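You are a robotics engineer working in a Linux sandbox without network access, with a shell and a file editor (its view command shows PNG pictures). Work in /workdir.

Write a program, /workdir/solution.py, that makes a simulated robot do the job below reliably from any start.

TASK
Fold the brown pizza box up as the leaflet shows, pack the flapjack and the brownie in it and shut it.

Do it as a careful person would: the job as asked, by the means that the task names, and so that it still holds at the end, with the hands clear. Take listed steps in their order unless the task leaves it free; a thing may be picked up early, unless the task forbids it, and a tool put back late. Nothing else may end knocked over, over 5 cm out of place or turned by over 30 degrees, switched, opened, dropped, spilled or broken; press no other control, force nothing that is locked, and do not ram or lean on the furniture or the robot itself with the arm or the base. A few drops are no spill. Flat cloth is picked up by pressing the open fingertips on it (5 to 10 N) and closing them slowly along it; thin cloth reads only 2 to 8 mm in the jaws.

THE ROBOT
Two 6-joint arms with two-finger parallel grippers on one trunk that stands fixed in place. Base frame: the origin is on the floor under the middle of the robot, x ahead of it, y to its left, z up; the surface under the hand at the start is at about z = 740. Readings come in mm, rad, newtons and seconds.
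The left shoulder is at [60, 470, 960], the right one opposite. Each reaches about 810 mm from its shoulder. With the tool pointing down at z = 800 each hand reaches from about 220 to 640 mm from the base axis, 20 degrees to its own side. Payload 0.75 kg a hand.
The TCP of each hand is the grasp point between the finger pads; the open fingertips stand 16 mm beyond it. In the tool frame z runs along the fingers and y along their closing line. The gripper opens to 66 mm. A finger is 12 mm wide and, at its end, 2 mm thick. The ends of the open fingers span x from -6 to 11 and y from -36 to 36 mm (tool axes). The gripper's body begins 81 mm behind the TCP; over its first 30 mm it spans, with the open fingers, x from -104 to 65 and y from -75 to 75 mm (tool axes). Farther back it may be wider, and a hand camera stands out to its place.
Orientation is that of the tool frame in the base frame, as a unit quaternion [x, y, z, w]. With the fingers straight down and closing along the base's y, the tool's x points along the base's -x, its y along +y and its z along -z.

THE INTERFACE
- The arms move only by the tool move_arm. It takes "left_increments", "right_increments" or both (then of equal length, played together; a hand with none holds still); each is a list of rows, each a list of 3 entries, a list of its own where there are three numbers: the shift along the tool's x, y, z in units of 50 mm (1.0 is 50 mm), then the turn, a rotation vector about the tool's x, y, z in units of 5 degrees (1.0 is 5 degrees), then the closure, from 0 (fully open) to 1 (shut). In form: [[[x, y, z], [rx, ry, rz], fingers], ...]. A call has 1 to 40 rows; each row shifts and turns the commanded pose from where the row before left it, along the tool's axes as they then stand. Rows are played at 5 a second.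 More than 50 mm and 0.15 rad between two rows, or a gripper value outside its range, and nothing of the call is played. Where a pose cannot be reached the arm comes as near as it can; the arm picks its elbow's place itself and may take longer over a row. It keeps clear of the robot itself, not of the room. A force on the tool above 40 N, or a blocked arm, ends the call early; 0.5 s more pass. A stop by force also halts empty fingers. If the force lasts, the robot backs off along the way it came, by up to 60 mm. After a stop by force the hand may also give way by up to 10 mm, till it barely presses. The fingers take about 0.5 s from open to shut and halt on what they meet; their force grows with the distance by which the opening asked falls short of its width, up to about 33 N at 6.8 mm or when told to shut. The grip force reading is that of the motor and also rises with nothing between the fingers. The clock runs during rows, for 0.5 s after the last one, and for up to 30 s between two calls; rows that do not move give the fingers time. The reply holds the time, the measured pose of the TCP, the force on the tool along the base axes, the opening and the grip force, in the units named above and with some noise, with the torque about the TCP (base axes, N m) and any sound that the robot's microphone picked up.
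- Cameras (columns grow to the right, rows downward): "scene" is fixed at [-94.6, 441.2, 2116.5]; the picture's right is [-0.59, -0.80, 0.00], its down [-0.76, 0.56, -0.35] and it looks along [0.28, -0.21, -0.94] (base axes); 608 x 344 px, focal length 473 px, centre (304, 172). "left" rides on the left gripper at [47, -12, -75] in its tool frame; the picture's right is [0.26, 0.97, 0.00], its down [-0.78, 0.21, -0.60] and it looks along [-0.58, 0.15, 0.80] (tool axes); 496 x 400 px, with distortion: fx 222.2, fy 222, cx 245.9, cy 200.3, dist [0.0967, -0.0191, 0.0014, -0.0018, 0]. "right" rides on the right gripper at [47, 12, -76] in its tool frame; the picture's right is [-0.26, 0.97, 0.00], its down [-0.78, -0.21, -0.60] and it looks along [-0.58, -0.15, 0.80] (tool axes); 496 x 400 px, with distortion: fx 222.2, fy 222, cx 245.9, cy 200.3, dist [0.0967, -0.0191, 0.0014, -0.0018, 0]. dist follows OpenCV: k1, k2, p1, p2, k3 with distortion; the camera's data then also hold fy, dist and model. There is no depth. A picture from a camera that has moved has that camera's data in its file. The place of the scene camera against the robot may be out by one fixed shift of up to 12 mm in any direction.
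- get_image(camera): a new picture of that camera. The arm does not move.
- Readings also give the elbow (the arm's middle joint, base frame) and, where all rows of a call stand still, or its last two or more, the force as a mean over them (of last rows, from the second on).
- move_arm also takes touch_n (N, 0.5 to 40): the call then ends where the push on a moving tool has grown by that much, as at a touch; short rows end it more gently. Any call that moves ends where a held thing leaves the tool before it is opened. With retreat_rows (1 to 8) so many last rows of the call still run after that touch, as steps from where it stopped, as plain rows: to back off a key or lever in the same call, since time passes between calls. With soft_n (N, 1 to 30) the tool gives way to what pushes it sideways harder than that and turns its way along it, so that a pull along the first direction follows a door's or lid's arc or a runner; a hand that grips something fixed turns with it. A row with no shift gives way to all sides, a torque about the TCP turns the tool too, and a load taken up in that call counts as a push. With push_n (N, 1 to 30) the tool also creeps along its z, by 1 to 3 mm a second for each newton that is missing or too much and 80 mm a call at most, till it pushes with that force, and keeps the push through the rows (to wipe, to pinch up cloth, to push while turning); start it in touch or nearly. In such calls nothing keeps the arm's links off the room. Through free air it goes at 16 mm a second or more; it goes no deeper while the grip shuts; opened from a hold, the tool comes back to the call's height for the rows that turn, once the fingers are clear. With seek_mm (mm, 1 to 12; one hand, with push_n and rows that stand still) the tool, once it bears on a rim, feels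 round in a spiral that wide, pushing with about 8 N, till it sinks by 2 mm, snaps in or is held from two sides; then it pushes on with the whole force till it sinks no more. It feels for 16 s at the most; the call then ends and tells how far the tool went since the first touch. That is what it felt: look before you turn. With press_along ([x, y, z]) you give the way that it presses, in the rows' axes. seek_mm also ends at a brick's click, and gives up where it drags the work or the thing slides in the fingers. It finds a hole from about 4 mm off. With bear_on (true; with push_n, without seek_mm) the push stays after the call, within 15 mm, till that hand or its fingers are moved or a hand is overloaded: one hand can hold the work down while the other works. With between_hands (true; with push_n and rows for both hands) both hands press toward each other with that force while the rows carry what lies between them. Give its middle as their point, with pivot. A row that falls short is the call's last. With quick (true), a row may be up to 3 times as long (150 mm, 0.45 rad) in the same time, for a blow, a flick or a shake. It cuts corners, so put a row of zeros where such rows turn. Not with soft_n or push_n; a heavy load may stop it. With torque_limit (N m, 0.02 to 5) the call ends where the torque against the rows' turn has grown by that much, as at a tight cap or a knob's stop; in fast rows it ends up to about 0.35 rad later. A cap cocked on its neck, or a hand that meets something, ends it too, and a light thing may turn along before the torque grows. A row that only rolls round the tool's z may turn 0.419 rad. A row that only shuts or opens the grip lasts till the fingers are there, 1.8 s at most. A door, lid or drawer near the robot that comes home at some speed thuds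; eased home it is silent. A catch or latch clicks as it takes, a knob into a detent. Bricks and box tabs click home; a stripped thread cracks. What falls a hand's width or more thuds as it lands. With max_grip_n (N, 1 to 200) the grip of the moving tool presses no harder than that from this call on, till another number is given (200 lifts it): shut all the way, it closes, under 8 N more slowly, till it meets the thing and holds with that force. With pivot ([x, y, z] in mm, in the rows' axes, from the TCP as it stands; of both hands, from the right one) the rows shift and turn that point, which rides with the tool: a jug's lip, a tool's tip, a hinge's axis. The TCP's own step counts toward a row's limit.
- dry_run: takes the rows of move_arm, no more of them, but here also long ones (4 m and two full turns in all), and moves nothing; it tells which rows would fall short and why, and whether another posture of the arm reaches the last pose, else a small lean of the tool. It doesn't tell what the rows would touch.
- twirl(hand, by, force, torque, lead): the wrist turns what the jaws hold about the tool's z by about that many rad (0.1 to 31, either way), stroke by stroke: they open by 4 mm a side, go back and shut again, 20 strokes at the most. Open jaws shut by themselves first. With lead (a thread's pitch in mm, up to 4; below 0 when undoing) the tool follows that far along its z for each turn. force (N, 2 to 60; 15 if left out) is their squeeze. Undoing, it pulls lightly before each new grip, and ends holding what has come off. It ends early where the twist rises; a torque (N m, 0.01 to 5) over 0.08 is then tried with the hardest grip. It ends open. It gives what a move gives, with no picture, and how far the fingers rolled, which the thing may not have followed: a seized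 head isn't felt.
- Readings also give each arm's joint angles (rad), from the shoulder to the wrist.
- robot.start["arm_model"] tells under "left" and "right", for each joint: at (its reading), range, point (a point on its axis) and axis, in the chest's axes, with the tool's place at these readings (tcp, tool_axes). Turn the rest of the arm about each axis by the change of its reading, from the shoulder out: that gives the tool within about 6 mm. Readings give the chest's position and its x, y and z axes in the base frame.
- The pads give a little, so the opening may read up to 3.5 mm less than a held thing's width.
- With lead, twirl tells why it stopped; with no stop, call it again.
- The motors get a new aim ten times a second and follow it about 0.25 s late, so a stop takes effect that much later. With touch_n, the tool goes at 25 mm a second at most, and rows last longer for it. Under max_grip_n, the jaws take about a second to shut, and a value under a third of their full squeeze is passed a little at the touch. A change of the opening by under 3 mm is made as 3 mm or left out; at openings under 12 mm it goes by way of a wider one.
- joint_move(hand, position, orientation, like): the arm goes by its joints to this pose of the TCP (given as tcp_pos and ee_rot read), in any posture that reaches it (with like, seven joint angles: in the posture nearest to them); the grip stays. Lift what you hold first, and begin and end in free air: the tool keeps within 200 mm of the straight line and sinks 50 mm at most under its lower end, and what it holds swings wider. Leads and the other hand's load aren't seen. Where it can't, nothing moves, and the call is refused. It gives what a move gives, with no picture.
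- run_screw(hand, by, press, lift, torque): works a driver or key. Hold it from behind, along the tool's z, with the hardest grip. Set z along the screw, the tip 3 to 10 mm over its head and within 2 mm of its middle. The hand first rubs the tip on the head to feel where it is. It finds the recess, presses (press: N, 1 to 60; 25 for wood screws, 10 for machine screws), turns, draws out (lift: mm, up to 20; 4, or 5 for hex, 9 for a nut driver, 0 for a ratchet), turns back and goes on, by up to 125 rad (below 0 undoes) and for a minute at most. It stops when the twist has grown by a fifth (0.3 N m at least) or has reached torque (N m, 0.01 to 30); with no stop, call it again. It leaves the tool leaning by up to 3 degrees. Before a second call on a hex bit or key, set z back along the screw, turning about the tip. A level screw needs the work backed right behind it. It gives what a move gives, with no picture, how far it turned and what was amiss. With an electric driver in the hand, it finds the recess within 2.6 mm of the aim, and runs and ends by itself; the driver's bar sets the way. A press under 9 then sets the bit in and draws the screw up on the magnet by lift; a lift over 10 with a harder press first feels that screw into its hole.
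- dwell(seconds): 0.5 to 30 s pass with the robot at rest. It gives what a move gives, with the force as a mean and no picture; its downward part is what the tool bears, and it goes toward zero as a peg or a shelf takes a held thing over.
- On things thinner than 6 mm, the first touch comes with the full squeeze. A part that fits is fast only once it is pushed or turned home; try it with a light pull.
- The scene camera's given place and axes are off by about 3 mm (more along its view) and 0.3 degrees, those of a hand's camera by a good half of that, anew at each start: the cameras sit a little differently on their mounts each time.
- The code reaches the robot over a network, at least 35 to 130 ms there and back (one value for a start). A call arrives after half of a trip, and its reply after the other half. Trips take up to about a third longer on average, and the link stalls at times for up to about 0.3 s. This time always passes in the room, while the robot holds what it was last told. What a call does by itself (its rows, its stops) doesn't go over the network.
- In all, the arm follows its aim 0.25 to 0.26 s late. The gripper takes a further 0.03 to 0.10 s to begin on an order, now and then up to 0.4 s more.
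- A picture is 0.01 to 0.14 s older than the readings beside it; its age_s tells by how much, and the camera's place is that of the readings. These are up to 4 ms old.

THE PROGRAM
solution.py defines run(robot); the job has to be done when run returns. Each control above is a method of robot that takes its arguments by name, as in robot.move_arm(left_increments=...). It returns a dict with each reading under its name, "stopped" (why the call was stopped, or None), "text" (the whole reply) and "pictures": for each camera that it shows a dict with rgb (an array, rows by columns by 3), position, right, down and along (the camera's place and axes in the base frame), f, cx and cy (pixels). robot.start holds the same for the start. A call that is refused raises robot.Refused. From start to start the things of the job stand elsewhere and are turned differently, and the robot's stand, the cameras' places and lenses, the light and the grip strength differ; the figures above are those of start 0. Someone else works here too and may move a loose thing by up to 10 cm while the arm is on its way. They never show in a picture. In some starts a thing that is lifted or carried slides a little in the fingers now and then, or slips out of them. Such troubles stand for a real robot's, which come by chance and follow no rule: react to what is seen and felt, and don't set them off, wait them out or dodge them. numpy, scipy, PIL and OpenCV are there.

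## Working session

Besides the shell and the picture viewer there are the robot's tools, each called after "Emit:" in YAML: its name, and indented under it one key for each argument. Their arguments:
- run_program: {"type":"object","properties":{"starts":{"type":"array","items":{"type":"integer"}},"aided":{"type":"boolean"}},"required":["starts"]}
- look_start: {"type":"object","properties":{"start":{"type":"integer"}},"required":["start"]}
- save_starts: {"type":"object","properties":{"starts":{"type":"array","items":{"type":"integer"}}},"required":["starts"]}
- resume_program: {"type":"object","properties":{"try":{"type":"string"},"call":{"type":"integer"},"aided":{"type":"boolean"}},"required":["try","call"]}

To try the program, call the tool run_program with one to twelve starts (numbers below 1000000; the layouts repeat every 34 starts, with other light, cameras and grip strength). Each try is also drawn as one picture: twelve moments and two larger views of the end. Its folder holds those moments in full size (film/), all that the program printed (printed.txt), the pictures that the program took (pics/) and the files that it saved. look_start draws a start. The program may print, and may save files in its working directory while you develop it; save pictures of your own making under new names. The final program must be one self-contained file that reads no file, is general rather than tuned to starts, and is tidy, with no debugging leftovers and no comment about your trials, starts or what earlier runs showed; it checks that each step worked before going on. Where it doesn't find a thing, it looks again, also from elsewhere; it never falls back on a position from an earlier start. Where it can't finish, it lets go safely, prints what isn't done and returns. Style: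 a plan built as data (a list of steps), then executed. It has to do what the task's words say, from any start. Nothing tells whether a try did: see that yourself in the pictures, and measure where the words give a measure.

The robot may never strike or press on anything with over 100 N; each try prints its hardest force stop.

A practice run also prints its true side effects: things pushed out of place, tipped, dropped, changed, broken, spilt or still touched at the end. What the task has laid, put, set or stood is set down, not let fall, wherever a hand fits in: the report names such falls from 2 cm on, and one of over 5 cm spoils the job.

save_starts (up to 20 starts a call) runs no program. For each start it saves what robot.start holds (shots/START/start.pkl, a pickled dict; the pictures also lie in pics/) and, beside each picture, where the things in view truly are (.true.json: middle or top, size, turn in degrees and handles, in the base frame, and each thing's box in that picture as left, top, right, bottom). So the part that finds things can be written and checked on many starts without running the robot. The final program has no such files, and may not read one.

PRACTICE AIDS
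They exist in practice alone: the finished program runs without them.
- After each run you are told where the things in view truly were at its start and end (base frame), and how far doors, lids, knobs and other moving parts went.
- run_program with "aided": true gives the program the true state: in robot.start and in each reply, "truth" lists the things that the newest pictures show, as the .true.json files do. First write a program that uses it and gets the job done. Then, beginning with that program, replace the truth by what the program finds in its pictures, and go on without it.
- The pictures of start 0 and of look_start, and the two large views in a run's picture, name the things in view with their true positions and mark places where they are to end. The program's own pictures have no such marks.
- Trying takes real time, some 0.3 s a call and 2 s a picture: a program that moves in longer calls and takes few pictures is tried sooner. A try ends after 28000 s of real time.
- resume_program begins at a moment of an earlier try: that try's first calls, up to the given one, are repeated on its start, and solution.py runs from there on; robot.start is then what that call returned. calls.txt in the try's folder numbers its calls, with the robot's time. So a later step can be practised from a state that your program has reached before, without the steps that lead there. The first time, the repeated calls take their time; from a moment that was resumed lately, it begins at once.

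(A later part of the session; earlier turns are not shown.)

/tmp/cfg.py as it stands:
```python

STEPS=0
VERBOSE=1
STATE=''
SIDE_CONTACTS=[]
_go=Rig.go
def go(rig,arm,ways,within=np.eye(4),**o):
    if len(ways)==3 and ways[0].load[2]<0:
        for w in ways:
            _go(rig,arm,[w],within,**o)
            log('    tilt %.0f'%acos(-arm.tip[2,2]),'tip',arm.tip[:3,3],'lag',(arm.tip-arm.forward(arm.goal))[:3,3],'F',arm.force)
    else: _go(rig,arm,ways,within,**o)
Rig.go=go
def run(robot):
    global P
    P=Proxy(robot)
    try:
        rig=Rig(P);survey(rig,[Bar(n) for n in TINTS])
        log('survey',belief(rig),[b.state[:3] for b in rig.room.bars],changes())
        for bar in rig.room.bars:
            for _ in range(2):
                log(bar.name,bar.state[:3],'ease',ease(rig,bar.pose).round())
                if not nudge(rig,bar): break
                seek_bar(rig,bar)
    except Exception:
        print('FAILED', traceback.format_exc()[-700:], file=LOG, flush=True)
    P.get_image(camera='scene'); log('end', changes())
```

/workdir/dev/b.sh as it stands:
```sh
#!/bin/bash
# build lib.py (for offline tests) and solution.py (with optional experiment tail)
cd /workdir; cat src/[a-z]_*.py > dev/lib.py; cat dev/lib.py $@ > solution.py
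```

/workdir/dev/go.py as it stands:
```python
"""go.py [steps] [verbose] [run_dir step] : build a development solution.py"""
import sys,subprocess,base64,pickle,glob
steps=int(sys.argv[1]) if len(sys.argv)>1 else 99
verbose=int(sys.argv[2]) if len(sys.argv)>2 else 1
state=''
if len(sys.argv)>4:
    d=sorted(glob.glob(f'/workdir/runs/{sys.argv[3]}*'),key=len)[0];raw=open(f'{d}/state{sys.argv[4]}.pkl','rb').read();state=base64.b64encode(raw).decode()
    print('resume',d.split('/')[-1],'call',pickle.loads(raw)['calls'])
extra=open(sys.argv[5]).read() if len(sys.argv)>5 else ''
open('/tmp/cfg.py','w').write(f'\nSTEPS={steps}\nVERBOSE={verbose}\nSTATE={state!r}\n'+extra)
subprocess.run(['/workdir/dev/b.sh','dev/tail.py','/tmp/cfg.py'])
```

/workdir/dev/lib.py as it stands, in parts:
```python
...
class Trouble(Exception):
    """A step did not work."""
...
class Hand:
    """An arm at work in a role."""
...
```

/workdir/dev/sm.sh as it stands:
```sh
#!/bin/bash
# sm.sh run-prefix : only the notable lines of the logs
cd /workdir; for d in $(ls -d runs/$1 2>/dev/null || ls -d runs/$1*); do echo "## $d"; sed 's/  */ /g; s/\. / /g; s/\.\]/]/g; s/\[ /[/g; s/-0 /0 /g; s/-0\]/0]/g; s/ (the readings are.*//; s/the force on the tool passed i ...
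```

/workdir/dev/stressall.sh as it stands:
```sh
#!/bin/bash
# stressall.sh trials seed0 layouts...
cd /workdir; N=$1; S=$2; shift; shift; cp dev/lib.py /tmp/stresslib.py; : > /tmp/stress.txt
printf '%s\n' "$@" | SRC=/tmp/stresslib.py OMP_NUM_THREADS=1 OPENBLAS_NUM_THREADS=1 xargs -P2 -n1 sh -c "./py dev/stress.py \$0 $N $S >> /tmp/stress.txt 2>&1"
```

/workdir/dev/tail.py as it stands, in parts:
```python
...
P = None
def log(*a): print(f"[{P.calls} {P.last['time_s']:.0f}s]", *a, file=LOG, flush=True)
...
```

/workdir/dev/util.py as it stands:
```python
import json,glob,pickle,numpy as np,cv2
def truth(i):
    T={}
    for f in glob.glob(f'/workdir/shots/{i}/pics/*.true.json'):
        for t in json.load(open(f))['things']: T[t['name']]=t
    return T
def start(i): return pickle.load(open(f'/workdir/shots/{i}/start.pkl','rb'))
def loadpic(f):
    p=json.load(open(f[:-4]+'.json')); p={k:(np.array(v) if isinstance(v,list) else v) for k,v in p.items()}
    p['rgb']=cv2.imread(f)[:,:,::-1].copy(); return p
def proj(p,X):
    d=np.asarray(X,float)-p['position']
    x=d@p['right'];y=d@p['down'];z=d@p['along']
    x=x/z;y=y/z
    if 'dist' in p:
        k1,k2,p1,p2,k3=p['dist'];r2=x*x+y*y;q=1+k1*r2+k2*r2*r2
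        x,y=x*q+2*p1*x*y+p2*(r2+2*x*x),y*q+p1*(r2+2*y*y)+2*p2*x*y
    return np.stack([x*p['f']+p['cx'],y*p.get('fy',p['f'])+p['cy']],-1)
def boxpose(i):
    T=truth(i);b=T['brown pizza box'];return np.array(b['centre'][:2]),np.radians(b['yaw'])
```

```bash
cd /workdir; dev/stressall.sh 7 20 1 4 7 8 9 10 11 13 15 21 23 25 27 31 32; sort -n /tmp/stress.txt > /tmp/stress_B.txt; dev/stressall.sh 5 20 0 2 3 5 6 12 14 16 17 18 19 20 22 24 26 28 29 30 33; sort -n /tmp/stress.txt > /tmp/stress_A.txt
```

```text
Still running in the background as job /tmp/bash_jobs.1000/cf997bc18c8a (pid 17104).
```

```bash
cd /workdir; wc -l /tmp/stress_B.txt /tmp/stress.txt; awk '$3!="done" || $9>0 || substr($6,2)>4 || substr($7,2)>4 || substr($8,2)>0' /tmp/stress_B.txt /tmp/stress.txt
```

```text
 105 /tmp/stress_B.txt
  68 /tmp/stress.txt
 173 total
8 22 done 32s s9 p2 n8 c0 0 
15 25 done 29s s7 p4 n6 c0 0 
21 20 done 25s s8 p1 n2 c1 0 
23 20 done 30s s7 p5 n0 c0 0 
25 25 done 42s s10 p3 n1 c0 1 {'no hand can move the box'}
31 23 done 31s s9 p1 n4 c1 0 
31 24 done 32s s9 p1 n2 c1 0 
```

```bash
cd /workdir; wc -l /tmp/stress_A.txt; awk '$3!="done" || $9>0 || substr($6,2)>4 || substr($7,2)>4 || substr($8,2)>0' /tmp/stress_A.txt
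cat > /tmp/x.py <<'E'
INJ={'left':1}
_come,_play=Hand.come,Hand.play
def kind(): return int(abs(P.start['left_tcp_pos'][0])*10)%2
def come(h,beat,*a,**k):
    _come(h,beat,*a,**k)
    if beat=='catch' and INJ['left'] and kind()==0: INJ['left']=0;log('  INJECT at catch');raise Trouble('injected')
def play(h,beat,*a,**k):
    _play(h,beat,*a,**k)
    if beat=='curl' and INJ['left'] and kind()==1: INJ['left']=0;log('  INJECT at curl');raise Trouble('injected')
Hand.come,Hand.play=come,play
E
python3 dev/go.py 99 1; cat /tmp/x.py >> /tmp/cfg.py; dev/b.sh dev/tail.py /tmp/cfg.py; ./py - <<'E' 2>/dev/null
E
cat > /tmp/t6.py <<'E'
import util
for i in range(12,34): print(i,int(abs(util.start(i)['left_tcp_pos'][0])*10)%2,end='; ')
E
./py /tmp/t6.py
```

```text
95 /tmp/stress_A.txt
12 0; 13 1; 14 0; 15 1; 16 1; 17 1; 18 0; 19 0; 20 0; 21 0; 22 1; 23 1; 24 0; 25 1; 26 1; 27 1; 28 0; 29 1; 30 1; 31 0; 32 0; 33 1; 
```

Emit:
run_program:
  starts: [14,21,18,15,16,27]
  aided: true

```text
start 14: the program ran to its end; ended at 1380 s after 480 calls; force stops 0; side effects: none; picture: runs/081_start14/film.png
truly, at the start (base frame, mm): brown pizza box middle [433.0, 253.0, 741.0], turned 27.0 degrees; flapjack middle [319.0, -83.0, 748.0], turned 93.0 degrees; brown pizza box inside top [432.0, 255.0, 743.0], turned 27.0 degrees; brownie middle [489.0, -136.0, 748.0], turned -51.0 degrees; brown pizza box left side middle [331.0, 201.0, 741.0], turned to 0.0 degrees (shut 90.0, open 0.0); brown pizza box back wall middle [378.0, 360.0, 741.0], turned to -0.0 degrees (shut 90.0, open 0.0); brown pizza box left back ear middle [277.0, 306.0, 741.0], turned to 0.0 degrees (shut 90.0, open 0.0); brown pizza box front wall middle [488.0, 146.0, 741.0], turned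 to -0.0 degrees (shut 90.0, open 0.0); brown pizza box right side middle [536.0, 306.0, 741.0], turned to -0.0 degrees (shut 90.0, open 0.0); brown pizza box left front ear middle [384.0, 96.0, 741.0], turned to -0.0 degrees (shut 90.0, open 0.0); brown pizza box wall top middle [502.0, 118.0, 741.0], turned to -0.0 degrees (shut 90.0, open 0.0); brown pizza box right back ear middle [482.0, 410.0, 741.0], turned to 0.0 degrees (shut 90.0, open 0.0); brown pizza box right front ear middle [589.0, 201.0, 741.0], turned to -0.0 degrees (shut 90.0, open 0.0); brown pizza box inner wall middle [517.0, 90.0, 741.0], turned to -0.0 degrees (shut 90.0, open 0.0); brown pizza box lid middle [326.0, 463.0, 741.0], turned to 0.0 degrees (shut 90.0, open 0.0); brown pizza box left lid wing middle [231.0, 418.0, 741.0], turned to 0.0 degrees (shut 90.0, open 0.0)
truly, at the end (base frame, mm): 
truly, parts that move: brown pizza box left side turns from 90 (shut) to 0 (open) degrees: 0 at the start, 0 to 153.8 on the way, 90 at the end; brown pizza box back wall turns from 90 (shut) to 0 (open) degrees: -0 at the start, -0.9 to 90.4 on the way, 87.9 at the end; brown pizza box left back ear turns from 90 (shut) to 0 (open) degrees: 0 at the start, -54.8 to 148.1 on the way, 89.5 at the end; brown pizza box front wall turns from 90 (shut) to 0 (open) degrees: -0 at the start, -0.4 to 90.5 on the way, 89.6 at the end; brown pizza box right side turns from 90 (shut) to 0 (open) degrees: -0 at the start, -0 to 160 on the way, 90.2 at the end; brown pizza box left front ear turns from 90 (shut) to 0 (open) degrees: -0 at the start, -54.8 to 150.5 on the way, 89.6 at the end; brown pizza box wall top turns from 90 (shut) to 0 (open) degrees: -0 at the start, -0.3 to 98.1 on the way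, 81.5 at the end; brown pizza box right back ear turns from 90 (shut) to 0 (open) degrees: 0 at the start, -74.8 to 150.7 on the way, 89.5 at the end
shut the lid: injected

start 21: the program ran to its end; ended at 1380 s after 493 calls; force stops 2, the hardest at 44 N; side effects: none; picture: runs/081_start21/film.png
truly, at the start (base frame, mm): brown pizza box middle [331.0, 264.0, 741.0], turned 29.0 degrees; flapjack middle [534.0, -30.0, 748.0], turned -161.0 degrees; brown pizza box inside top [330.0, 266.0, 743.0], turned 29.0 degrees; brownie middle [665.0, 211.0, 748.0], turned 167.0 degrees; leaflet middle [507.0, 527.0, 873.0], turned -44.0 degrees; brown pizza box right side middle [432.0, 320.0, 741.0], turned to -0.0 degrees (shut 90.0, open 0.0); brown pizza box right back ear middle [375.0, 423.0, 741.0], turned to 0.0 degrees (shut 90.0, open 0.0); brown pizza box back wall middle [273.0, 369.0, 741.0], turned to -0.0 degrees (shut 90.0, open 0.0); brown pizza box right front ear middle [489.0, 217.0, 741.0], turned to -0.0 degrees (shut 90.0, open 0.0); brown pizza box right lid wing middle [307.0, 524.0, 741.0], turned to 0.0 degrees (shut 90.0, open 0.0); brown pizza box lid middle [217.0, 470.0, 741.0], turned to 0.0 degrees (shut 90.0, open 0.0); brown pizza box front wall middle [389.0, 159.0, 741.0], turned to -0.0 degrees (shut 90.0, open 0.0); brown pizza box left side middle [230.0, 208.0, 741.0], turned to 0.0 degrees (shut 90.0, open 0.0); brown pizza box left back ear middle [174.0, 311.0, 741.0], turned to 0.0 degrees (shut 90.0, open 0.0); brown pizza box wall top middle [405.0, 131.0, 741.0], turned to -0.0 degrees (shut 90.0, open 0.0); brown pizza box inner wall middle [420.0, 103.0, 741.0], turned to -0.0 degrees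 (shut 90.0, open 0.0)
truly, at the end (base frame, mm): leaflet middle [507.0, 527.0, 873.0], turned -44.0 degrees
truly, parts that move: brown pizza box right side turns from 90 (shut) to 0 (open) degrees: -0 at the start, -0 to 159.5 on the way, 90 at the end; brown pizza box right back ear turns from 90 (shut) to 0 (open) degrees: 0 at the start, -73.2 to 150.5 on the way, 89.5 at the end; brown pizza box back wall turns from 90 (shut) to 0 (open) degrees: -0 at the start, -1.3 to 90.4 on the way, 87.9 at the end; brown pizza box right front ear turns from 90 (shut) to 0 (open) degrees: -0 at the start, -73.3 to 151.1 on the way, 89.6 at the end; brown pizza box right lid wing turns from 90 (shut) to 0 (open) degrees: 0 at the start, 0 to 161.2 on the way, 94.8 at the end; brown pizza box lid turns from 90 (shut) to 0 (open) degrees: 0 at the start, -1 to 94.3 on the way, 94.3 at the end; brown pizza box front wall turns from 90 (shut) to 0 (open) degrees: -0 at the start, -1.9 to 90.5 on the way, 89.6 at the end; brown pizza box left side turns from 90 (shut) to 0 (open) degrees: 0 at the start, 0 to 153.6 on the way, 91.1 at the end
fold up the flap: the finger slipped off the edge
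fold up the flap: the finger slipped off the edge
shut the lid: injected

start 18: the program ran to its end; ended at 1342 s after 506 calls; force stops 0; side effects: none; picture: runs/081_start18/film.png
truly, at the start (base frame, mm): brown pizza box middle [378.0, 222.0, 741.0], turned 19.0 degrees; flapjack middle [313.0, -178.0, 748.0], turned 60.0 degrees; brown pizza box inside top [377.0, 223.0, 743.0], turned 19.0 degrees; brownie middle [447.0, -33.0, 748.0], turned 126.0 degrees; brown pizza box inner wall middle [437.0, 48.0, 741.0], turned to -0.0 degrees (shut 90.0, open 0.0); brown pizza box left front ear middle [307.0, 73.0, 741.0], turned to -0.0 degrees (shut 90.0, open 0.0); brown pizza box wall top middle [427.0, 78.0, 741.0], turned to -0.0 degrees (shut 90.0, open 0.0); brown pizza box back wall middle [339.0, 336.0, 741.0], turned to -0.0 degrees (shut 90.0, open 0.0); brown pizza box right side middle [487.0, 259.0, 741.0], turned to -0.0 degrees (shut 90.0, open 0.0); brown pizza box front wall middle [417.0, 108.0, 741.0], turned to -0.0 degrees (shut 90.0, open 0.0); brown pizza box right back ear middle [448.0, 370.0, 741.0], turned to 0.0 degrees (shut 90.0, open 0.0); brown pizza box left side middle [269.0, 184.0, 741.0], turned to 0.0 degrees (shut 90.0, open 0.0); brown pizza box left back ear middle [231.0, 296.0, 741.0], turned to 0.0 degrees (shut 90.0, open 0.0); brown pizza box right front ear middle [525.0, 148.0, 741.0], turned to -0.0 degrees (shut 90.0, open 0.0); leaflet middle [670.0, 307.0, 873.0], turned -90.0 degrees; brown pizza box lid middle [301.0, 444.0, 741.0], turned to 0.0 degrees (shut 90.0, open 0.0)
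truly, at the end (base frame, mm): 
truly, parts that move: brown pizza box inner wall turns from 90 (shut) to 0 (open) degrees: -0 at the start, -0 to 100 on the way, 98.7 at the end; brown pizza box left front ear turns from 90 (shut) to 0 (open) degrees: -0 at the start, -58.8 to 150.5 on the way, 89.6 at the end; brown pizza box wall top turns from 90 (shut) to 0 (open) degrees: -0 at the start, -0.3 to 98.2 on the way, 80.4 at the end; brown pizza box back wall turns from 90 (shut) to 0 (open) degrees: -0 at the start, -0.8 to 90.4 on the way, 87.8 at the end; brown pizza box right side turns from 90 (shut) to 0 (open) degrees: -0 at the start, -0 to 158.8 on the way, 91.3 at the end; brown pizza box front wall turns from 90 (shut) to 0 (open) degrees: -0 at the start, -1.1 to 90.6 on the way, 89.6 at the end; brown pizza box right back ear turns from 90 (shut) to 0 (open) degrees: 0 at the start, -71.1 to 150.4 on the way, 89.5 at the end; brown pizza box left side turns from 90 (shut) to 0 (open) degrees: 0 at the start, 0 to 154.9 on the way, 90.1 at the end
fold up the right wall: a thing is not where it was
fold up the left wing: the finger rode over the edge
shut the lid: injected

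start 15: the program ran to its end; ended at 1363 s after 477 calls; force stops 0; side effects: none; picture: runs/081_start15/film.png
truly, at the start (base frame, mm): brown pizza box middle [369.0, 174.0, 741.0], turned 46.0 degrees; flapjack middle [570.0, -89.0, 748.0], turned -129.0 degrees; brown pizza box inside top [368.0, 175.0, 743.0], turned 46.0 degrees; brownie middle [635.0, 138.0, 748.0], turned -120.0 degrees; leaflet middle [497.0, 471.0, 873.0], turned -41.0 degrees; brown pizza box left front ear middle [374.0, 9.0, 741.0], turned to -0.0 degrees (shut 90.0, open 0.0); brown pizza box left side middle [289.0, 91.0, 741.0], turned to 0.0 degrees (shut 90.0, open 0.0); brown pizza box right back ear middle [364.0, 338.0, 741.0], turned to 0.0 degrees (shut 90.0, open 0.0); brown pizza box right side middle [449.0, 256.0, 741.0], turned to -0.0 degrees (shut 90.0, open 0.0); brown pizza box wall top middle [479.0, 68.0, 741.0], turned to -0.0 degrees (shut 90.0, open 0.0); brown pizza box inner wall middle [501.0, 46.0, 741.0], turned to -0.0 degrees (shut 90.0, open 0.0); brown pizza box front wall middle [456.0, 90.0, 741.0], turned to -0.0 degrees (shut 90.0, open 0.0); brown pizza box back wall middle [283.0, 257.0, 741.0], turned to -0.0 degrees (shut 90.0, open 0.0); brown pizza box right lid wing middle [270.0, 414.0, 741.0], turned to 0.0 degrees (shut 90.0, open 0.0); brown pizza box right front ear middle [534.0, 175.0, 741.0], turned to -0.0 degrees (shut 90.0, open 0.0); brown pizza box lid middle [200.0, 337.0, 741.0], turned to 0.0 degrees (shut 90.0, open 0.0)
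truly, at the end (base frame, mm): leaflet middle [497.0, 471.0, 873.0], turned -41.0 degrees
truly, parts that move: brown pizza box left front ear turns from 90 (shut) to 0 (open) degrees: -0 at the start, -56.7 to 151.9 on the way, 89.6 at the end; brown pizza box left side turns from 90 (shut) to 0 (open) degrees: 0 at the start, 0 to 154.3 on the way, 90.7 at the end; brown pizza box right back ear turns from 90 (shut) to 0 (open) degrees: 0 at the start, -72.1 to 151.1 on the way, 89.5 at the end; brown pizza box right side turns from 90 (shut) to 0 (open) degrees: -0 at the start, -0 to 159.1 on the way, 90.4 at the end; brown pizza box wall top turns from 90 (shut) to 0 (open) degrees: -0 at the start, -0.2 to 98.1 on the way, 81 at the end; brown pizza box inner wall turns from 90 (shut) to 0 (open) degrees: -0 at the start, -0 to 100.1 on the way, 98.2 at the end; brown pizza box front wall turns from 90 (shut) to 0 (open) degrees: -0 at the start, -1.2 to 90.5 on the way, 89.6 at the end; brown pizza box back wall turns from 90 (shut) to 0 (open) degrees: -0 at the start, -1.3 to 90.4 on the way, 87.9 at the end
shut the lid: injected

start 16: the program ran to its end; ended at 1363 s after 482 calls; force stops 0; side effects: none; picture: runs/081_start16/film.png
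truly, at the start (base frame, mm): brown pizza box middle [420.0, 144.0, 741.0], turned -3.0 degrees; flapjack middle [329.0, -164.0, 748.0], turned -96.0 degrees; brown pizza box inside top [420.0, 145.0, 743.0], turned -3.0 degrees; brownie middle [504.0, -155.0, 748.0], turned -126.0 degrees; brown pizza box left side middle [305.0, 150.0, 741.0], turned to 0.0 degrees (shut 90.0, open 0.0); brown pizza box left front ear middle [299.0, 32.0, 741.0], turned to -0.0 degrees (shut 90.0, open 0.0); brown pizza box front wall middle [413.0, 23.0, 741.0], turned to -0.0 degrees (shut 90.0, open 0.0); brown pizza box left back ear middle [311.0, 267.0, 741.0], turned to 0.0 degrees (shut 90.0, open 0.0); brown pizza box wall top middle [412.0, -8.0, 741.0], turned to -0.0 degrees (shut 90.0, open 0.0); brown pizza box back wall middle [426.0, 264.0, 741.0], turned to -0.0 degrees (shut 90.0, open 0.0); brown pizza box inner wall middle [410.0, -40.0, 741.0], turned to -0.0 degrees (shut 90.0, open 0.0); brown pizza box right side middle [535.0, 137.0, 741.0], turned to -0.0 degrees (shut 90.0, open 0.0); brown pizza box right front ear middle [528.0, 20.0, 741.0], turned to -0.0 degrees (shut 90.0, open 0.0); brown pizza box right back ear middle [541.0, 255.0, 741.0], turned to 0.0 degrees (shut 90.0, open 0.0); brown pizza box left lid wing middle [328.0, 387.0, 741.0], turned to 0.0 degrees (shut 90.0, open 0.0); brown pizza box lid middle [432.0, 378.0, 741.0], turned to 0.0 degrees (shut 90.0, open 0.0)
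truly, at the end (base frame, mm): 
truly, parts that move: brown pizza box left side turns from 90 (shut) to 0 (open) degrees: 0 at the start, 0 to 149.6 on the way, 91.3 at the end; brown pizza box left front ear turns from 90 (shut) to 0 (open) degrees: -0 at the start, -39.3 to 151.5 on the way, 89.6 at the end; brown pizza box front wall turns from 90 (shut) to 0 (open) degrees: -0 at the start, -1.8 to 90.5 on the way, 89.6 at the end; brown pizza box left back ear turns from 90 (shut) to 0 (open) degrees: 0 at the start, -39.3 to 150.2 on the way, 89.5 at the end; brown pizza box wall top turns from 90 (shut) to 0 (open) degrees: -0 at the start, -0.2 to 98 on the way, 81.4 at the end; brown pizza box back wall turns from 90 (shut) to 0 (open) degrees: -0 at the start, -1.2 to 90.4 on the way, 87.9 at the end; brown pizza box inner wall turns from 90 (shut) to 0 (open) degrees: -0 at the start, -0 to 100 on the way, 97.8 at the end; brown pizza box right side turns from 90 (shut) to 0 (open) degrees: -0 at the start, -0 to 160 on the way, 91.3 at the end
fold up the left wall: the finger rode over the edge
pack the flapjack: a thing is not where it was
shut the lid: injected

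start 27: the program ran to its end; ended at 1511 s after 530 calls; force stops 1, the hardest at 40 N; side effects: none; picture: runs/081_start27/film.png
truly, at the start (base frame, mm): brown pizza box middle [327.0, 270.0, 741.0], turned 62.0 degrees; flapjack middle [471.0, 1.0, 748.0], turned 101.0 degrees; brown pizza box inside top [325.0, 270.0, 743.0], turned 62.0 degrees; brownie middle [567.0, 161.0, 748.0], turned -42.0 degrees; brown pizza box right side middle [380.0, 372.0, 741.0], turned to -0.0 degrees (shut 90.0, open 0.0); brown pizza box right back ear middle [276.0, 426.0, 741.0], turned to 0.0 degrees (shut 90.0, open 0.0); leaflet middle [451.0, 587.0, 873.0], turned -46.0 degrees; brown pizza box back wall middle [220.0, 325.0, 741.0], turned to -0.0 degrees (shut 90.0, open 0.0); brown pizza box right front ear middle [484.0, 317.0, 741.0], turned to -0.0 degrees (shut 90.0, open 0.0); brown pizza box front wall middle [433.0, 214.0, 741.0], turned to -0.0 degrees (shut 90.0, open 0.0); brown pizza box wall top middle [462.0, 199.0, 741.0], turned to -0.0 degrees (shut 90.0, open 0.0); brown pizza box left front ear middle [378.0, 113.0, 741.0], turned to -0.0 degrees (shut 90.0, open 0.0); brown pizza box left side middle [273.0, 168.0, 741.0], turned to 0.0 degrees (shut 90.0, open 0.0); brown pizza box inner wall middle [489.0, 185.0, 741.0], turned to -0.0 degrees (shut 90.0, open 0.0); brown pizza box left back ear middle [169.0, 222.0, 741.0], turned to 0.0 degrees (shut 90.0, open 0.0)
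truly, at the end (base frame, mm): leaflet middle [451.0, 587.0, 873.0], turned -46.0 degrees
truly, parts that move: brown pizza box right side turns from 90 (shut) to 0 (open) degrees: -0 at the start, -0 to 156.4 on the way, 90.7 at the end; brown pizza box right back ear turns from 90 (shut) to 0 (open) degrees: 0 at the start, -63.4 to 150.4 on the way, 89.5 at the end; brown pizza box back wall turns from 90 (shut) to 0 (open) degrees: -0 at the start, -1.1 to 90.4 on the way, 87.9 at the end; brown pizza box right front ear turns from 90 (shut) to 0 (open) degrees: -0 at the start, -63.4 to 150.4 on the way, 89.6 at the end; brown pizza box front wall turns from 90 (shut) to 0 (open) degrees: -0 at the start, -1.4 to 90.5 on the way, 89.6 at the end; brown pizza box wall top turns from 90 (shut) to 0 (open) degrees: -0 at the start, -0.2 to 98.2 on the way, 80.4 at the end; brown pizza box left front ear turns from 90 (shut) to 0 (open) degrees: -0 at the start, -70.1 to 152.7 on the way, 89.6 at the end; brown pizza box left side turns from 90 (shut) to 0 (open) degrees: 0 at the start, 0 to 158.5 on the way, 91.2 at the end
fold up the right wall: stopped in row 5 (left hand): the held thing left the tool; the commanded pose is now the measured one
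fold up the left wall: stopped in row 13 (right hand): the force on the tool passed its limit at 40 N (the readings are from after the stop); the commanded pose is now the measured one
shut the lid: injected
```

```bash
cd /workdir; for d in runs/081*; do echo $d; sed -n '/INJECT/,$p' $d/log.txt | grep -v " confirm\| take lag\| leave lag\| free lag" | cut -c1-190; done
```

```text
runs/081_start14
[444 1280s]   INJECT at catch
[444 1280s]   TROUBLE in perform: injected 
[451 1298s]   inspect err [2. 7. 0.] lb:91/88 WT:60/80 BW:42/45 LID:35/32 | lb=88 BW=45 LID=32
[451 1298s]   cast left spare 18 at [396.   4. -12.]
[456 1316s]    l raise lag[ 1. -0.  2.] F[-2.  1. -1.] w0  BW=60 LID=38 x=395 by=-28
[459 1328s]    l lower lag[ 1. -2.  4.] F[-0. -1.  2.] w0  lb=90 BW=90 LID=64
[462 1333s]    r catch lag[-1.  0. -2.] F[-1. -3.  1.] w53  BW=88 LID=69 FL=75
[463 1336s]    l block lag[4. 3. 2.] F[-2.  2. -0.] w0  FL=78
[464 1338s]    r curl lag[-1. -3. -4.] F[ 3. -0. -0.] w40  LID=74 FL=104
[465 1341s]    r tuck lag[-2.  1. -3.] F[-1. -1.  2.] w66 H[ 5. -1.  1.] [-2.  1.  0.] WT=82 IW=98 LID=83 FL=94 x=393 y=-12 fy=24 bx=386 by=-37
[466 1342s]    r press lag[-3. -1. -3.] F[ 1. -1.  8.] w66  LID=94 FL=86
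[468 1353s]    r off lag[-1.  1. -0.] F[ 0.  1. -2.] w66  
[476 1373s]   inspect err [0. 8. 0.] LS:95/90 WT:59/82 | 
[479 1379s]   inspect err [-0.  6.  1.] LS:94/90 WT:59/82 IW:100/98 LID:91/94 | 
[479 1379s] ALL DONE
[480 1379s] end 
runs/081_start15
[440 1269s]   INJECT at curl
[440 1269s]   TROUBLE in perform: injected 
[448 1287s]   inspect err [ 4. -4. -0.] WT:64/81 | BW=48 LID=39 FL=67 x=360 y=53 fx=353 fy=90 bx=366 by=23
[448 1287s]   cast left spare 22 at [364.  49.  14.]
[453 1302s]    l raise lag[ 1. -2.  0.] F[-0.  1.  0.] w0  BW=61 LID=44
[456 1313s]    l lower lag[-1. -3.  2.] F[0. 0. 2.] w0  BW=86 LID=68 rw=92 lw=91
[459 1320s]    r catch lag[-1. -3. -4.] F[ 1. -1.  1.] w53  LID=71
[460 1324s]    l block lag[ 0. -1.  1.] F[-1.  3.  0.] w0  BW=90 LID=67 FL=72
[461 1325s]    r curl lag[-2. -1. -5.] F[ 3. -1.  1.] w39  LID=71 FL=108
[462 1328s]    r tuck lag[-1.  1. -3.] F[-2. -2.  0.] w66 H[-1. -3.  1.] [-1.  2.  1.] BW=88 LID=82 FL=94 y=48 fy=86 by=20
[463 1330s]    r press lag[-3. -2. -5.] F[-0. -1.  6.] w66  LID=94 FL=86
[465 1340s]    r off lag[ 2. -1.  1.] F[ 0. -1. -2.] w66  
[473 1357s]   inspect err [ 4. -3. -0.] FW:87/90 WT:64/81 LID:87/94 FL:64/86 | 
[476 1363s]   inspect err [ 4. -7.  0.] FW:93/90 WT:62/81 LID:90/94 | 
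[476 1363s] ALL DONE
[477 1363s] end 
runs/081_start16
[444 1262s]   INJECT at curl
[444 1262s]   TROUBLE in perform: injected 
[452 1283s]   inspect err [-2. -2. -0.] rb:93/89 WT:72/80 BW:46/49 LID:45/42 | BW=49 LID=42 FL=63 y=-1 fy=36 by=-28
[452 1283s]   cast left spare 22 at [459.  -3. -13.]
[458 1299s]    l raise lag[ 0. -2.  1.] F[-4.  1.  0.] w0  BW=61 LID=48 x=461 y=1 fy=38 fyaw=-103 by=-26
[461 1310s]    l lower lag[10. -8. 49.] F[-5.  3. 24.] w0  rb=98 lb=98 BW=79 LID=56 rw=92 lw=92 x=464 y=-15 yaw=-13 fx=473 fy=22 bx=461 by=-41
[464 1317s]    r catch lag[ 2. -1. -3.] F[-2. -2.  0.] w53  LID=70 FL=89
[465 1320s]    l block lag[-2. -4. -1.] F[-3.  1.  0.] w0  
[466 1322s]    r curl lag[ 0. -4. -9.] F[2. 0. 0.] w39  BW=86 LID=77 FL=111 y=-10 fy=27 by=-37
[467 1325s]    r tuck lag[-3.  2. -5.] F[-2. -1.  2.] w66 H[-1. -6. -1.] [-3.  1.  1.] IW=98 LID=83 FL=93 x=460 y=-17 fx=470 fy=20 bx=457 by=-44 byaw=77
[468 1326s]    r press lag[-4. -0. -5.] F[ 1. -0.  8.] w66  BW=88 LID=94 FL=86
[470 1336s]    r off lag[ 1.  1. -1.] F[-0.  0. -2.] w66  
[478 1357s]   inspect err [-3.  4. -0.] FW:84/90 WT:72/81 BW:93/88 LID:84/94 FL:62/86 | 
[481 1363s]   inspect err [-5. -2. -0.] LS:94/91 FW:94/90 WT:72/81 LID:91/94 lw:92/94 | 
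[481 1363s] ALL DONE
[482 1363s] end 
runs/081_start18
[469 1247s]   INJECT at catch
[469 1247s]   TROUBLE in perform: injected 
[476 1264s]   inspect err [-4.  0. -0.] rb:92/89 rf:86/90 FW:92/90 WT:67/80 BW:39/72 LID:38/32 | lb=88 BW=72 LID=32
[476 1264s]   cast left spare 22 at [390.  -5.  -5.]
[481 1279s]    l raise lag[ 3. -2.  0.] F[-2.  2. -1.] w0  BW=63 LID=39
[484 1291s]    l lower lag[ 1. -3.  4.] F[ 0. -0.  0.] w0  lb=90 BW=90 LID=63
[488 1298s]    r catch lag[4. 4. 2.] F[-1. -2.  2.] w53  BW=87 LID=70 FL=74
[489 1301s]    l block lag[5. 2. 1.] F[-2.  3.  1.] w0  BW=90 LID=67 FL=80
[490 1303s]    r curl lag[ 4.  2. -1.] F[ 2. -1.  0.] w40  LID=70 FL=115
[491 1306s]    r tuck lag[2. 4. 2.] F[-1. -0.  1.] w66 H[ 4. -2.  1.] [-0.  1.  1.] LID=78 FL=97 x=391 fx=398 fy=32
[492 1308s]    r press lag[ 0.  2. -4.] F[ 1. -0.  4.] w66  LID=92 FL=88
[494 1318s]    r off lag[4. 1. 6.] F[ 1.  0. -1.] w66  y=-6
[502 1336s]   inspect err [-5.  1. -0.] rf:86/90 WT:66/80 BW:85/88 FL:66/88 | 
[505 1342s]   inspect err [-3.  2. -0.] rf:86/90 WT:64/80 BW:91/88 LID:88/92 | 
[505 1342s] ALL DONE
[506 1342s] end 
runs/081_start21
[457 1285s]   INJECT at catch
[457 1285s]   TROUBLE in perform: injected 
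[464 1303s]   inspect err [-0.  3.  1.] rb:93/89 lb:93/90 WT:61/80 BW:42/46 LID:36/33 | BW=46 LID=33
[464 1303s]   cast left spare 16 at [410.  93.  14.]
[469 1318s]    l raise lag[2. 0. 2.] F[-2.  1. -0.] w0  BW=62 LID=38 y=91
[472 1329s]    l lower lag[ 2. -2.  3.] F[ 0. -1.  1.] w0  BW=90 LID=62
[475 1336s]    r catch lag[ 1. -5. -6.] F[1. 0. 1.] w53  LID=69 FL=67
[476 1340s]    l block lag[4. 2. 0.] F[-2.  4.  0.] w0  LID=68 FL=72 y=89
[477 1341s]    r curl lag[-1. -4. -7.] F[ 4. -1.  0.] w39  LID=72 FL=109 fy=124 by=58
[478 1344s]    r tuck lag[-2.  1. -4.] F[-2. -1.  1.] w66 H[ 3. -1.  1.] [-1.  0.  1.] IW=98 BW=87 LID=82 FL=93 x=414 y=82 fx=411 fy=119 by=52
[479 1346s]    r press lag[-2. -3. -6.] F[-1. -1. 12.] w66  LID=94 FL=86
[481 1356s]    r off lag[ 1. -2. -4.] F[-3. -3. -2.] w66  
[489 1374s]   inspect err [-2.  5.  1.] WT:60/81 LID:90/94 | 
[492 1380s]   inspect err [-1.  2.  1.] FW:94/90 WT:59/81 LID:89/94 | 
[492 1380s] ALL DONE
[493 1380s] end 
runs/081_start27
[492 1414s]   INJECT at curl
[492 1414s]   TROUBLE in perform: injected 
[500 1433s]   inspect err [-5. -3.  0.] rb:93/89 lb:93/89 WT:66/80 | BW=49 LID=40 FL=65 y=83 fy=117 bx=417 by=56
[500 1433s]   cast left spare 19 at [408.  80.  14.]
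[505 1447s]    l raise lag[ 2. -1.  1.] F[0. 2. 1.] w0  BW=61 LID=45
[508 1459s]    l lower lag[-1. -3.  2.] F[-1. -0.  2.] w0  BW=85 LID=69 lw=90 x=417 y=80 fx=409 fy=115 bx=421 by=53
[512 1466s]    r catch lag[-2. -3. -6.] F[ 0. -1.  1.] w53  LID=72
[513 1469s]    l block lag[1. 1. 0.] F[-2.  4.  1.] w0  BW=90 LID=67 FL=75 y=78 fy=113 by=51
[514 1471s]    r curl lag[-3. -3. -7.] F[ 3. -1.  1.] w40  LID=72 FL=107
[515 1474s]    r tuck lag[-3.  0. -5.] F[-3. -2.  1.] w66 H[ 1. -2.  0.] [-1.  2.  0.] IW=99 BW=88 LID=83 FL=94 y=74 fx=411 fy=110 by=47
[516 1475s]    r press lag[-4. -2. -6.] F[-3. -2.  9.] w65  LID=94 FL=86
[518 1486s]    r off lag[-0.  0.  1.] F[-0.  0. -0.] w66  
[526 1504s]   inspect err [-5.  0.  0.] lb:93/90 FW:84/90 WT:65/80 BW:93/88 LID:82/94 FL:68/86 | 
[529 1510s]   inspect err [-2. -8.  1.] WT:64/80 LID:89/94 | 
[529 1510s] ALL DONE
[530 1510s] end 
```

```bash
cd /workdir; ls; cat dev/b.sh; wc -l src/*.py
```

```text
dev
log.txt
pics
py
runs
shots
solution.py
src
start0
#!/bin/bash
# build lib.py (for offline tests) and solution.py (with optional experiment tail)
cd /workdir; cat src/[a-z]_*.py > dev/lib.py; cat dev/lib.py $@ > solution.py
   119 src/a_geometry.py
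   208 src/b_arm.py
   159 src/c_box.py
   337 src/d_vision.py
   262 src/e_rig.py
   188 src/f_roles.py
   500 src/g_steps.py
   143 src/h_plan.py
   128 src/i_look.py
    68 src/j_move.py
   287 src/k_bars.py
    95 src/l_run.py
  2494 total
```

```bash
cd /workdir; dev/sm.sh 081 | head -80
```

```text
## runs/081_start14
[434 1245s] == 14 shut the lid
[444 1280s] TROUBLE in perform: injected 
[479 1379s] ALL DONE
[479 1379s] inspect err [0 6 1] LS:94/90 WT:59/82 IW:100/98 LID:91/94 | 
slides 7 parks 3
## runs/081_start15
[33 96s] == 0 fold up the right wall
[37 139s] nudge to [560 -128 73] 8 fx=555 fy=-118 fyaw=-111
[243 720s] == 7 roll the inner wall over and lock it
[251 744s] STOPPED stopped in row 4 (right hand): the held thing left the tool; the commanded pose is now the measured one
[400 1165s] == 13 pack the brownie
[404 1177s] nudge to [626 115 47] 8 bx=580 by=107
[427 1226s] == 14 shut the lid
[440 1269s] TROUBLE in perform: injected 
[476 1363s] ALL DONE
[476 1363s] inspect err [4 -7 0] FW:93/90 WT:62/81 LID:90/94 | 
slides 7 parks 2
## runs/081_start16
[87 239s] == 1 fold up the left wall
[105 286s] TROUBLE in perform: the finger rode over the edge 
[252 718s] == 7 roll the inner wall over and lock it
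[260 743s] STOPPED stopped in row 4 (right hand): the held thing left the tool; the commanded pose is now the measured one
[377 1074s] == 12 pack the flapjack
[383 1084s] TROUBLE in confirm: a thing is not where it was 
[431 1216s] == 14 shut the lid
[444 1262s] TROUBLE in perform: injected 
[481 1363s] ALL DONE
[481 1363s] inspect err [-5 -2 0] LS:94/91 FW:94/90 WT:72/81 LID:91/94 lw:92/94 | 
slides 6 parks 2
## runs/081_start18
[33 85s] == 0 fold up the right wall
[66 174s] TROUBLE in confirm: a thing is not where it was bx=422 by=-87 byaw=128
[291 771s] == 7 roll the inner wall over and lock it
[302 799s] STOPPED stopped in row 4 (right hand): the held thing left the tool; the commanded pose is now the measured one
[333 890s] == 9 fold up the left wing
[342 908s] TROUBLE in perform: the finger rode over the edge 
[457 1212s] == 14 shut the lid
[469 1247s] TROUBLE in perform: injected 
[505 1342s] ALL DONE
[505 1342s] inspect err [-3 2 0] rf:86/90 WT:64/80 BW:91/88 LID:88/92 | 
slides 5 parks 4
## runs/081_start21
[225 658s] == 7 roll the inner wall over and lock it
[232 678s] STOPPED stopped in row 4 (right hand): the held thing left the tool; the commanded pose is now the measured one
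[295 856s] == 10 fold up the flap
[305 878s] TROUBLE in perform: the finger slipped off the edge 
[306 880s] STOPPED stopped in row 4 (left hand): force at 42 N
[306 880s] TROUBLE in withdraw: stopped in row 4 (left hand): force at 42 N
[324 927s] TROUBLE in perform: the finger slipped off the edge 
[325 928s] STOPPED stopped in row 4 (left hand): force at 44 N
[325 928s] TROUBLE in withdraw: stopped in row 4 (left hand): force at 44 N
[412 1160s] == 13 pack the brownie
[416 1175s] nudge to [618 220 19] 8 bx=624 by=213 byaw=-173
[424 1195s] nudge to [592 213 7] 8 bx=598 by=210 byaw=-175
[447 1249s] == 14 shut the lid
[457 1285s] TROUBLE in perform: injected 
[492 1380s] ALL DONE
[492 1380s] inspect err [-1 2 1] FW:94/90 WT:59/81 LID:89/94 | 
slides 7 parks 1
## runs/081_start27
[32 94s] == 0 fold up the right wall
[78 238s] STOPPED stopped in row 5 (left hand): the held thing left the tool; the commanded pose is now the measured one
[78 238s] > heard: thud
[78 238s] TROUBLE in lay_bar: stopped in row 5 (left hand): the held thing left the tool; the commanded pose is now the measured one bx=163 by=903 bz=
[126 352s] == 1 fold up the left wall
[171 458s] STOPPED stopped in row 13 (right hand): force at 40 N
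[171 458s] TROUBLE in play: stopped in row 13 (right hand): force at 40 N
[310 903s] == 7 roll the inner wall over and lock it
[321 940s] STOPPED stopped in row 3 (right hand): the held thing left the tool; the commanded pose is now the measured one
[479 1370s] == 14 shut the lid
[492 1414s] TROUBLE in perform: injected 
[529 1510s] ALL DONE
[529 1510s] inspect err [-2 -8 1] WT:64/80 LID:89/94 | 
slides 9 parks 2
```

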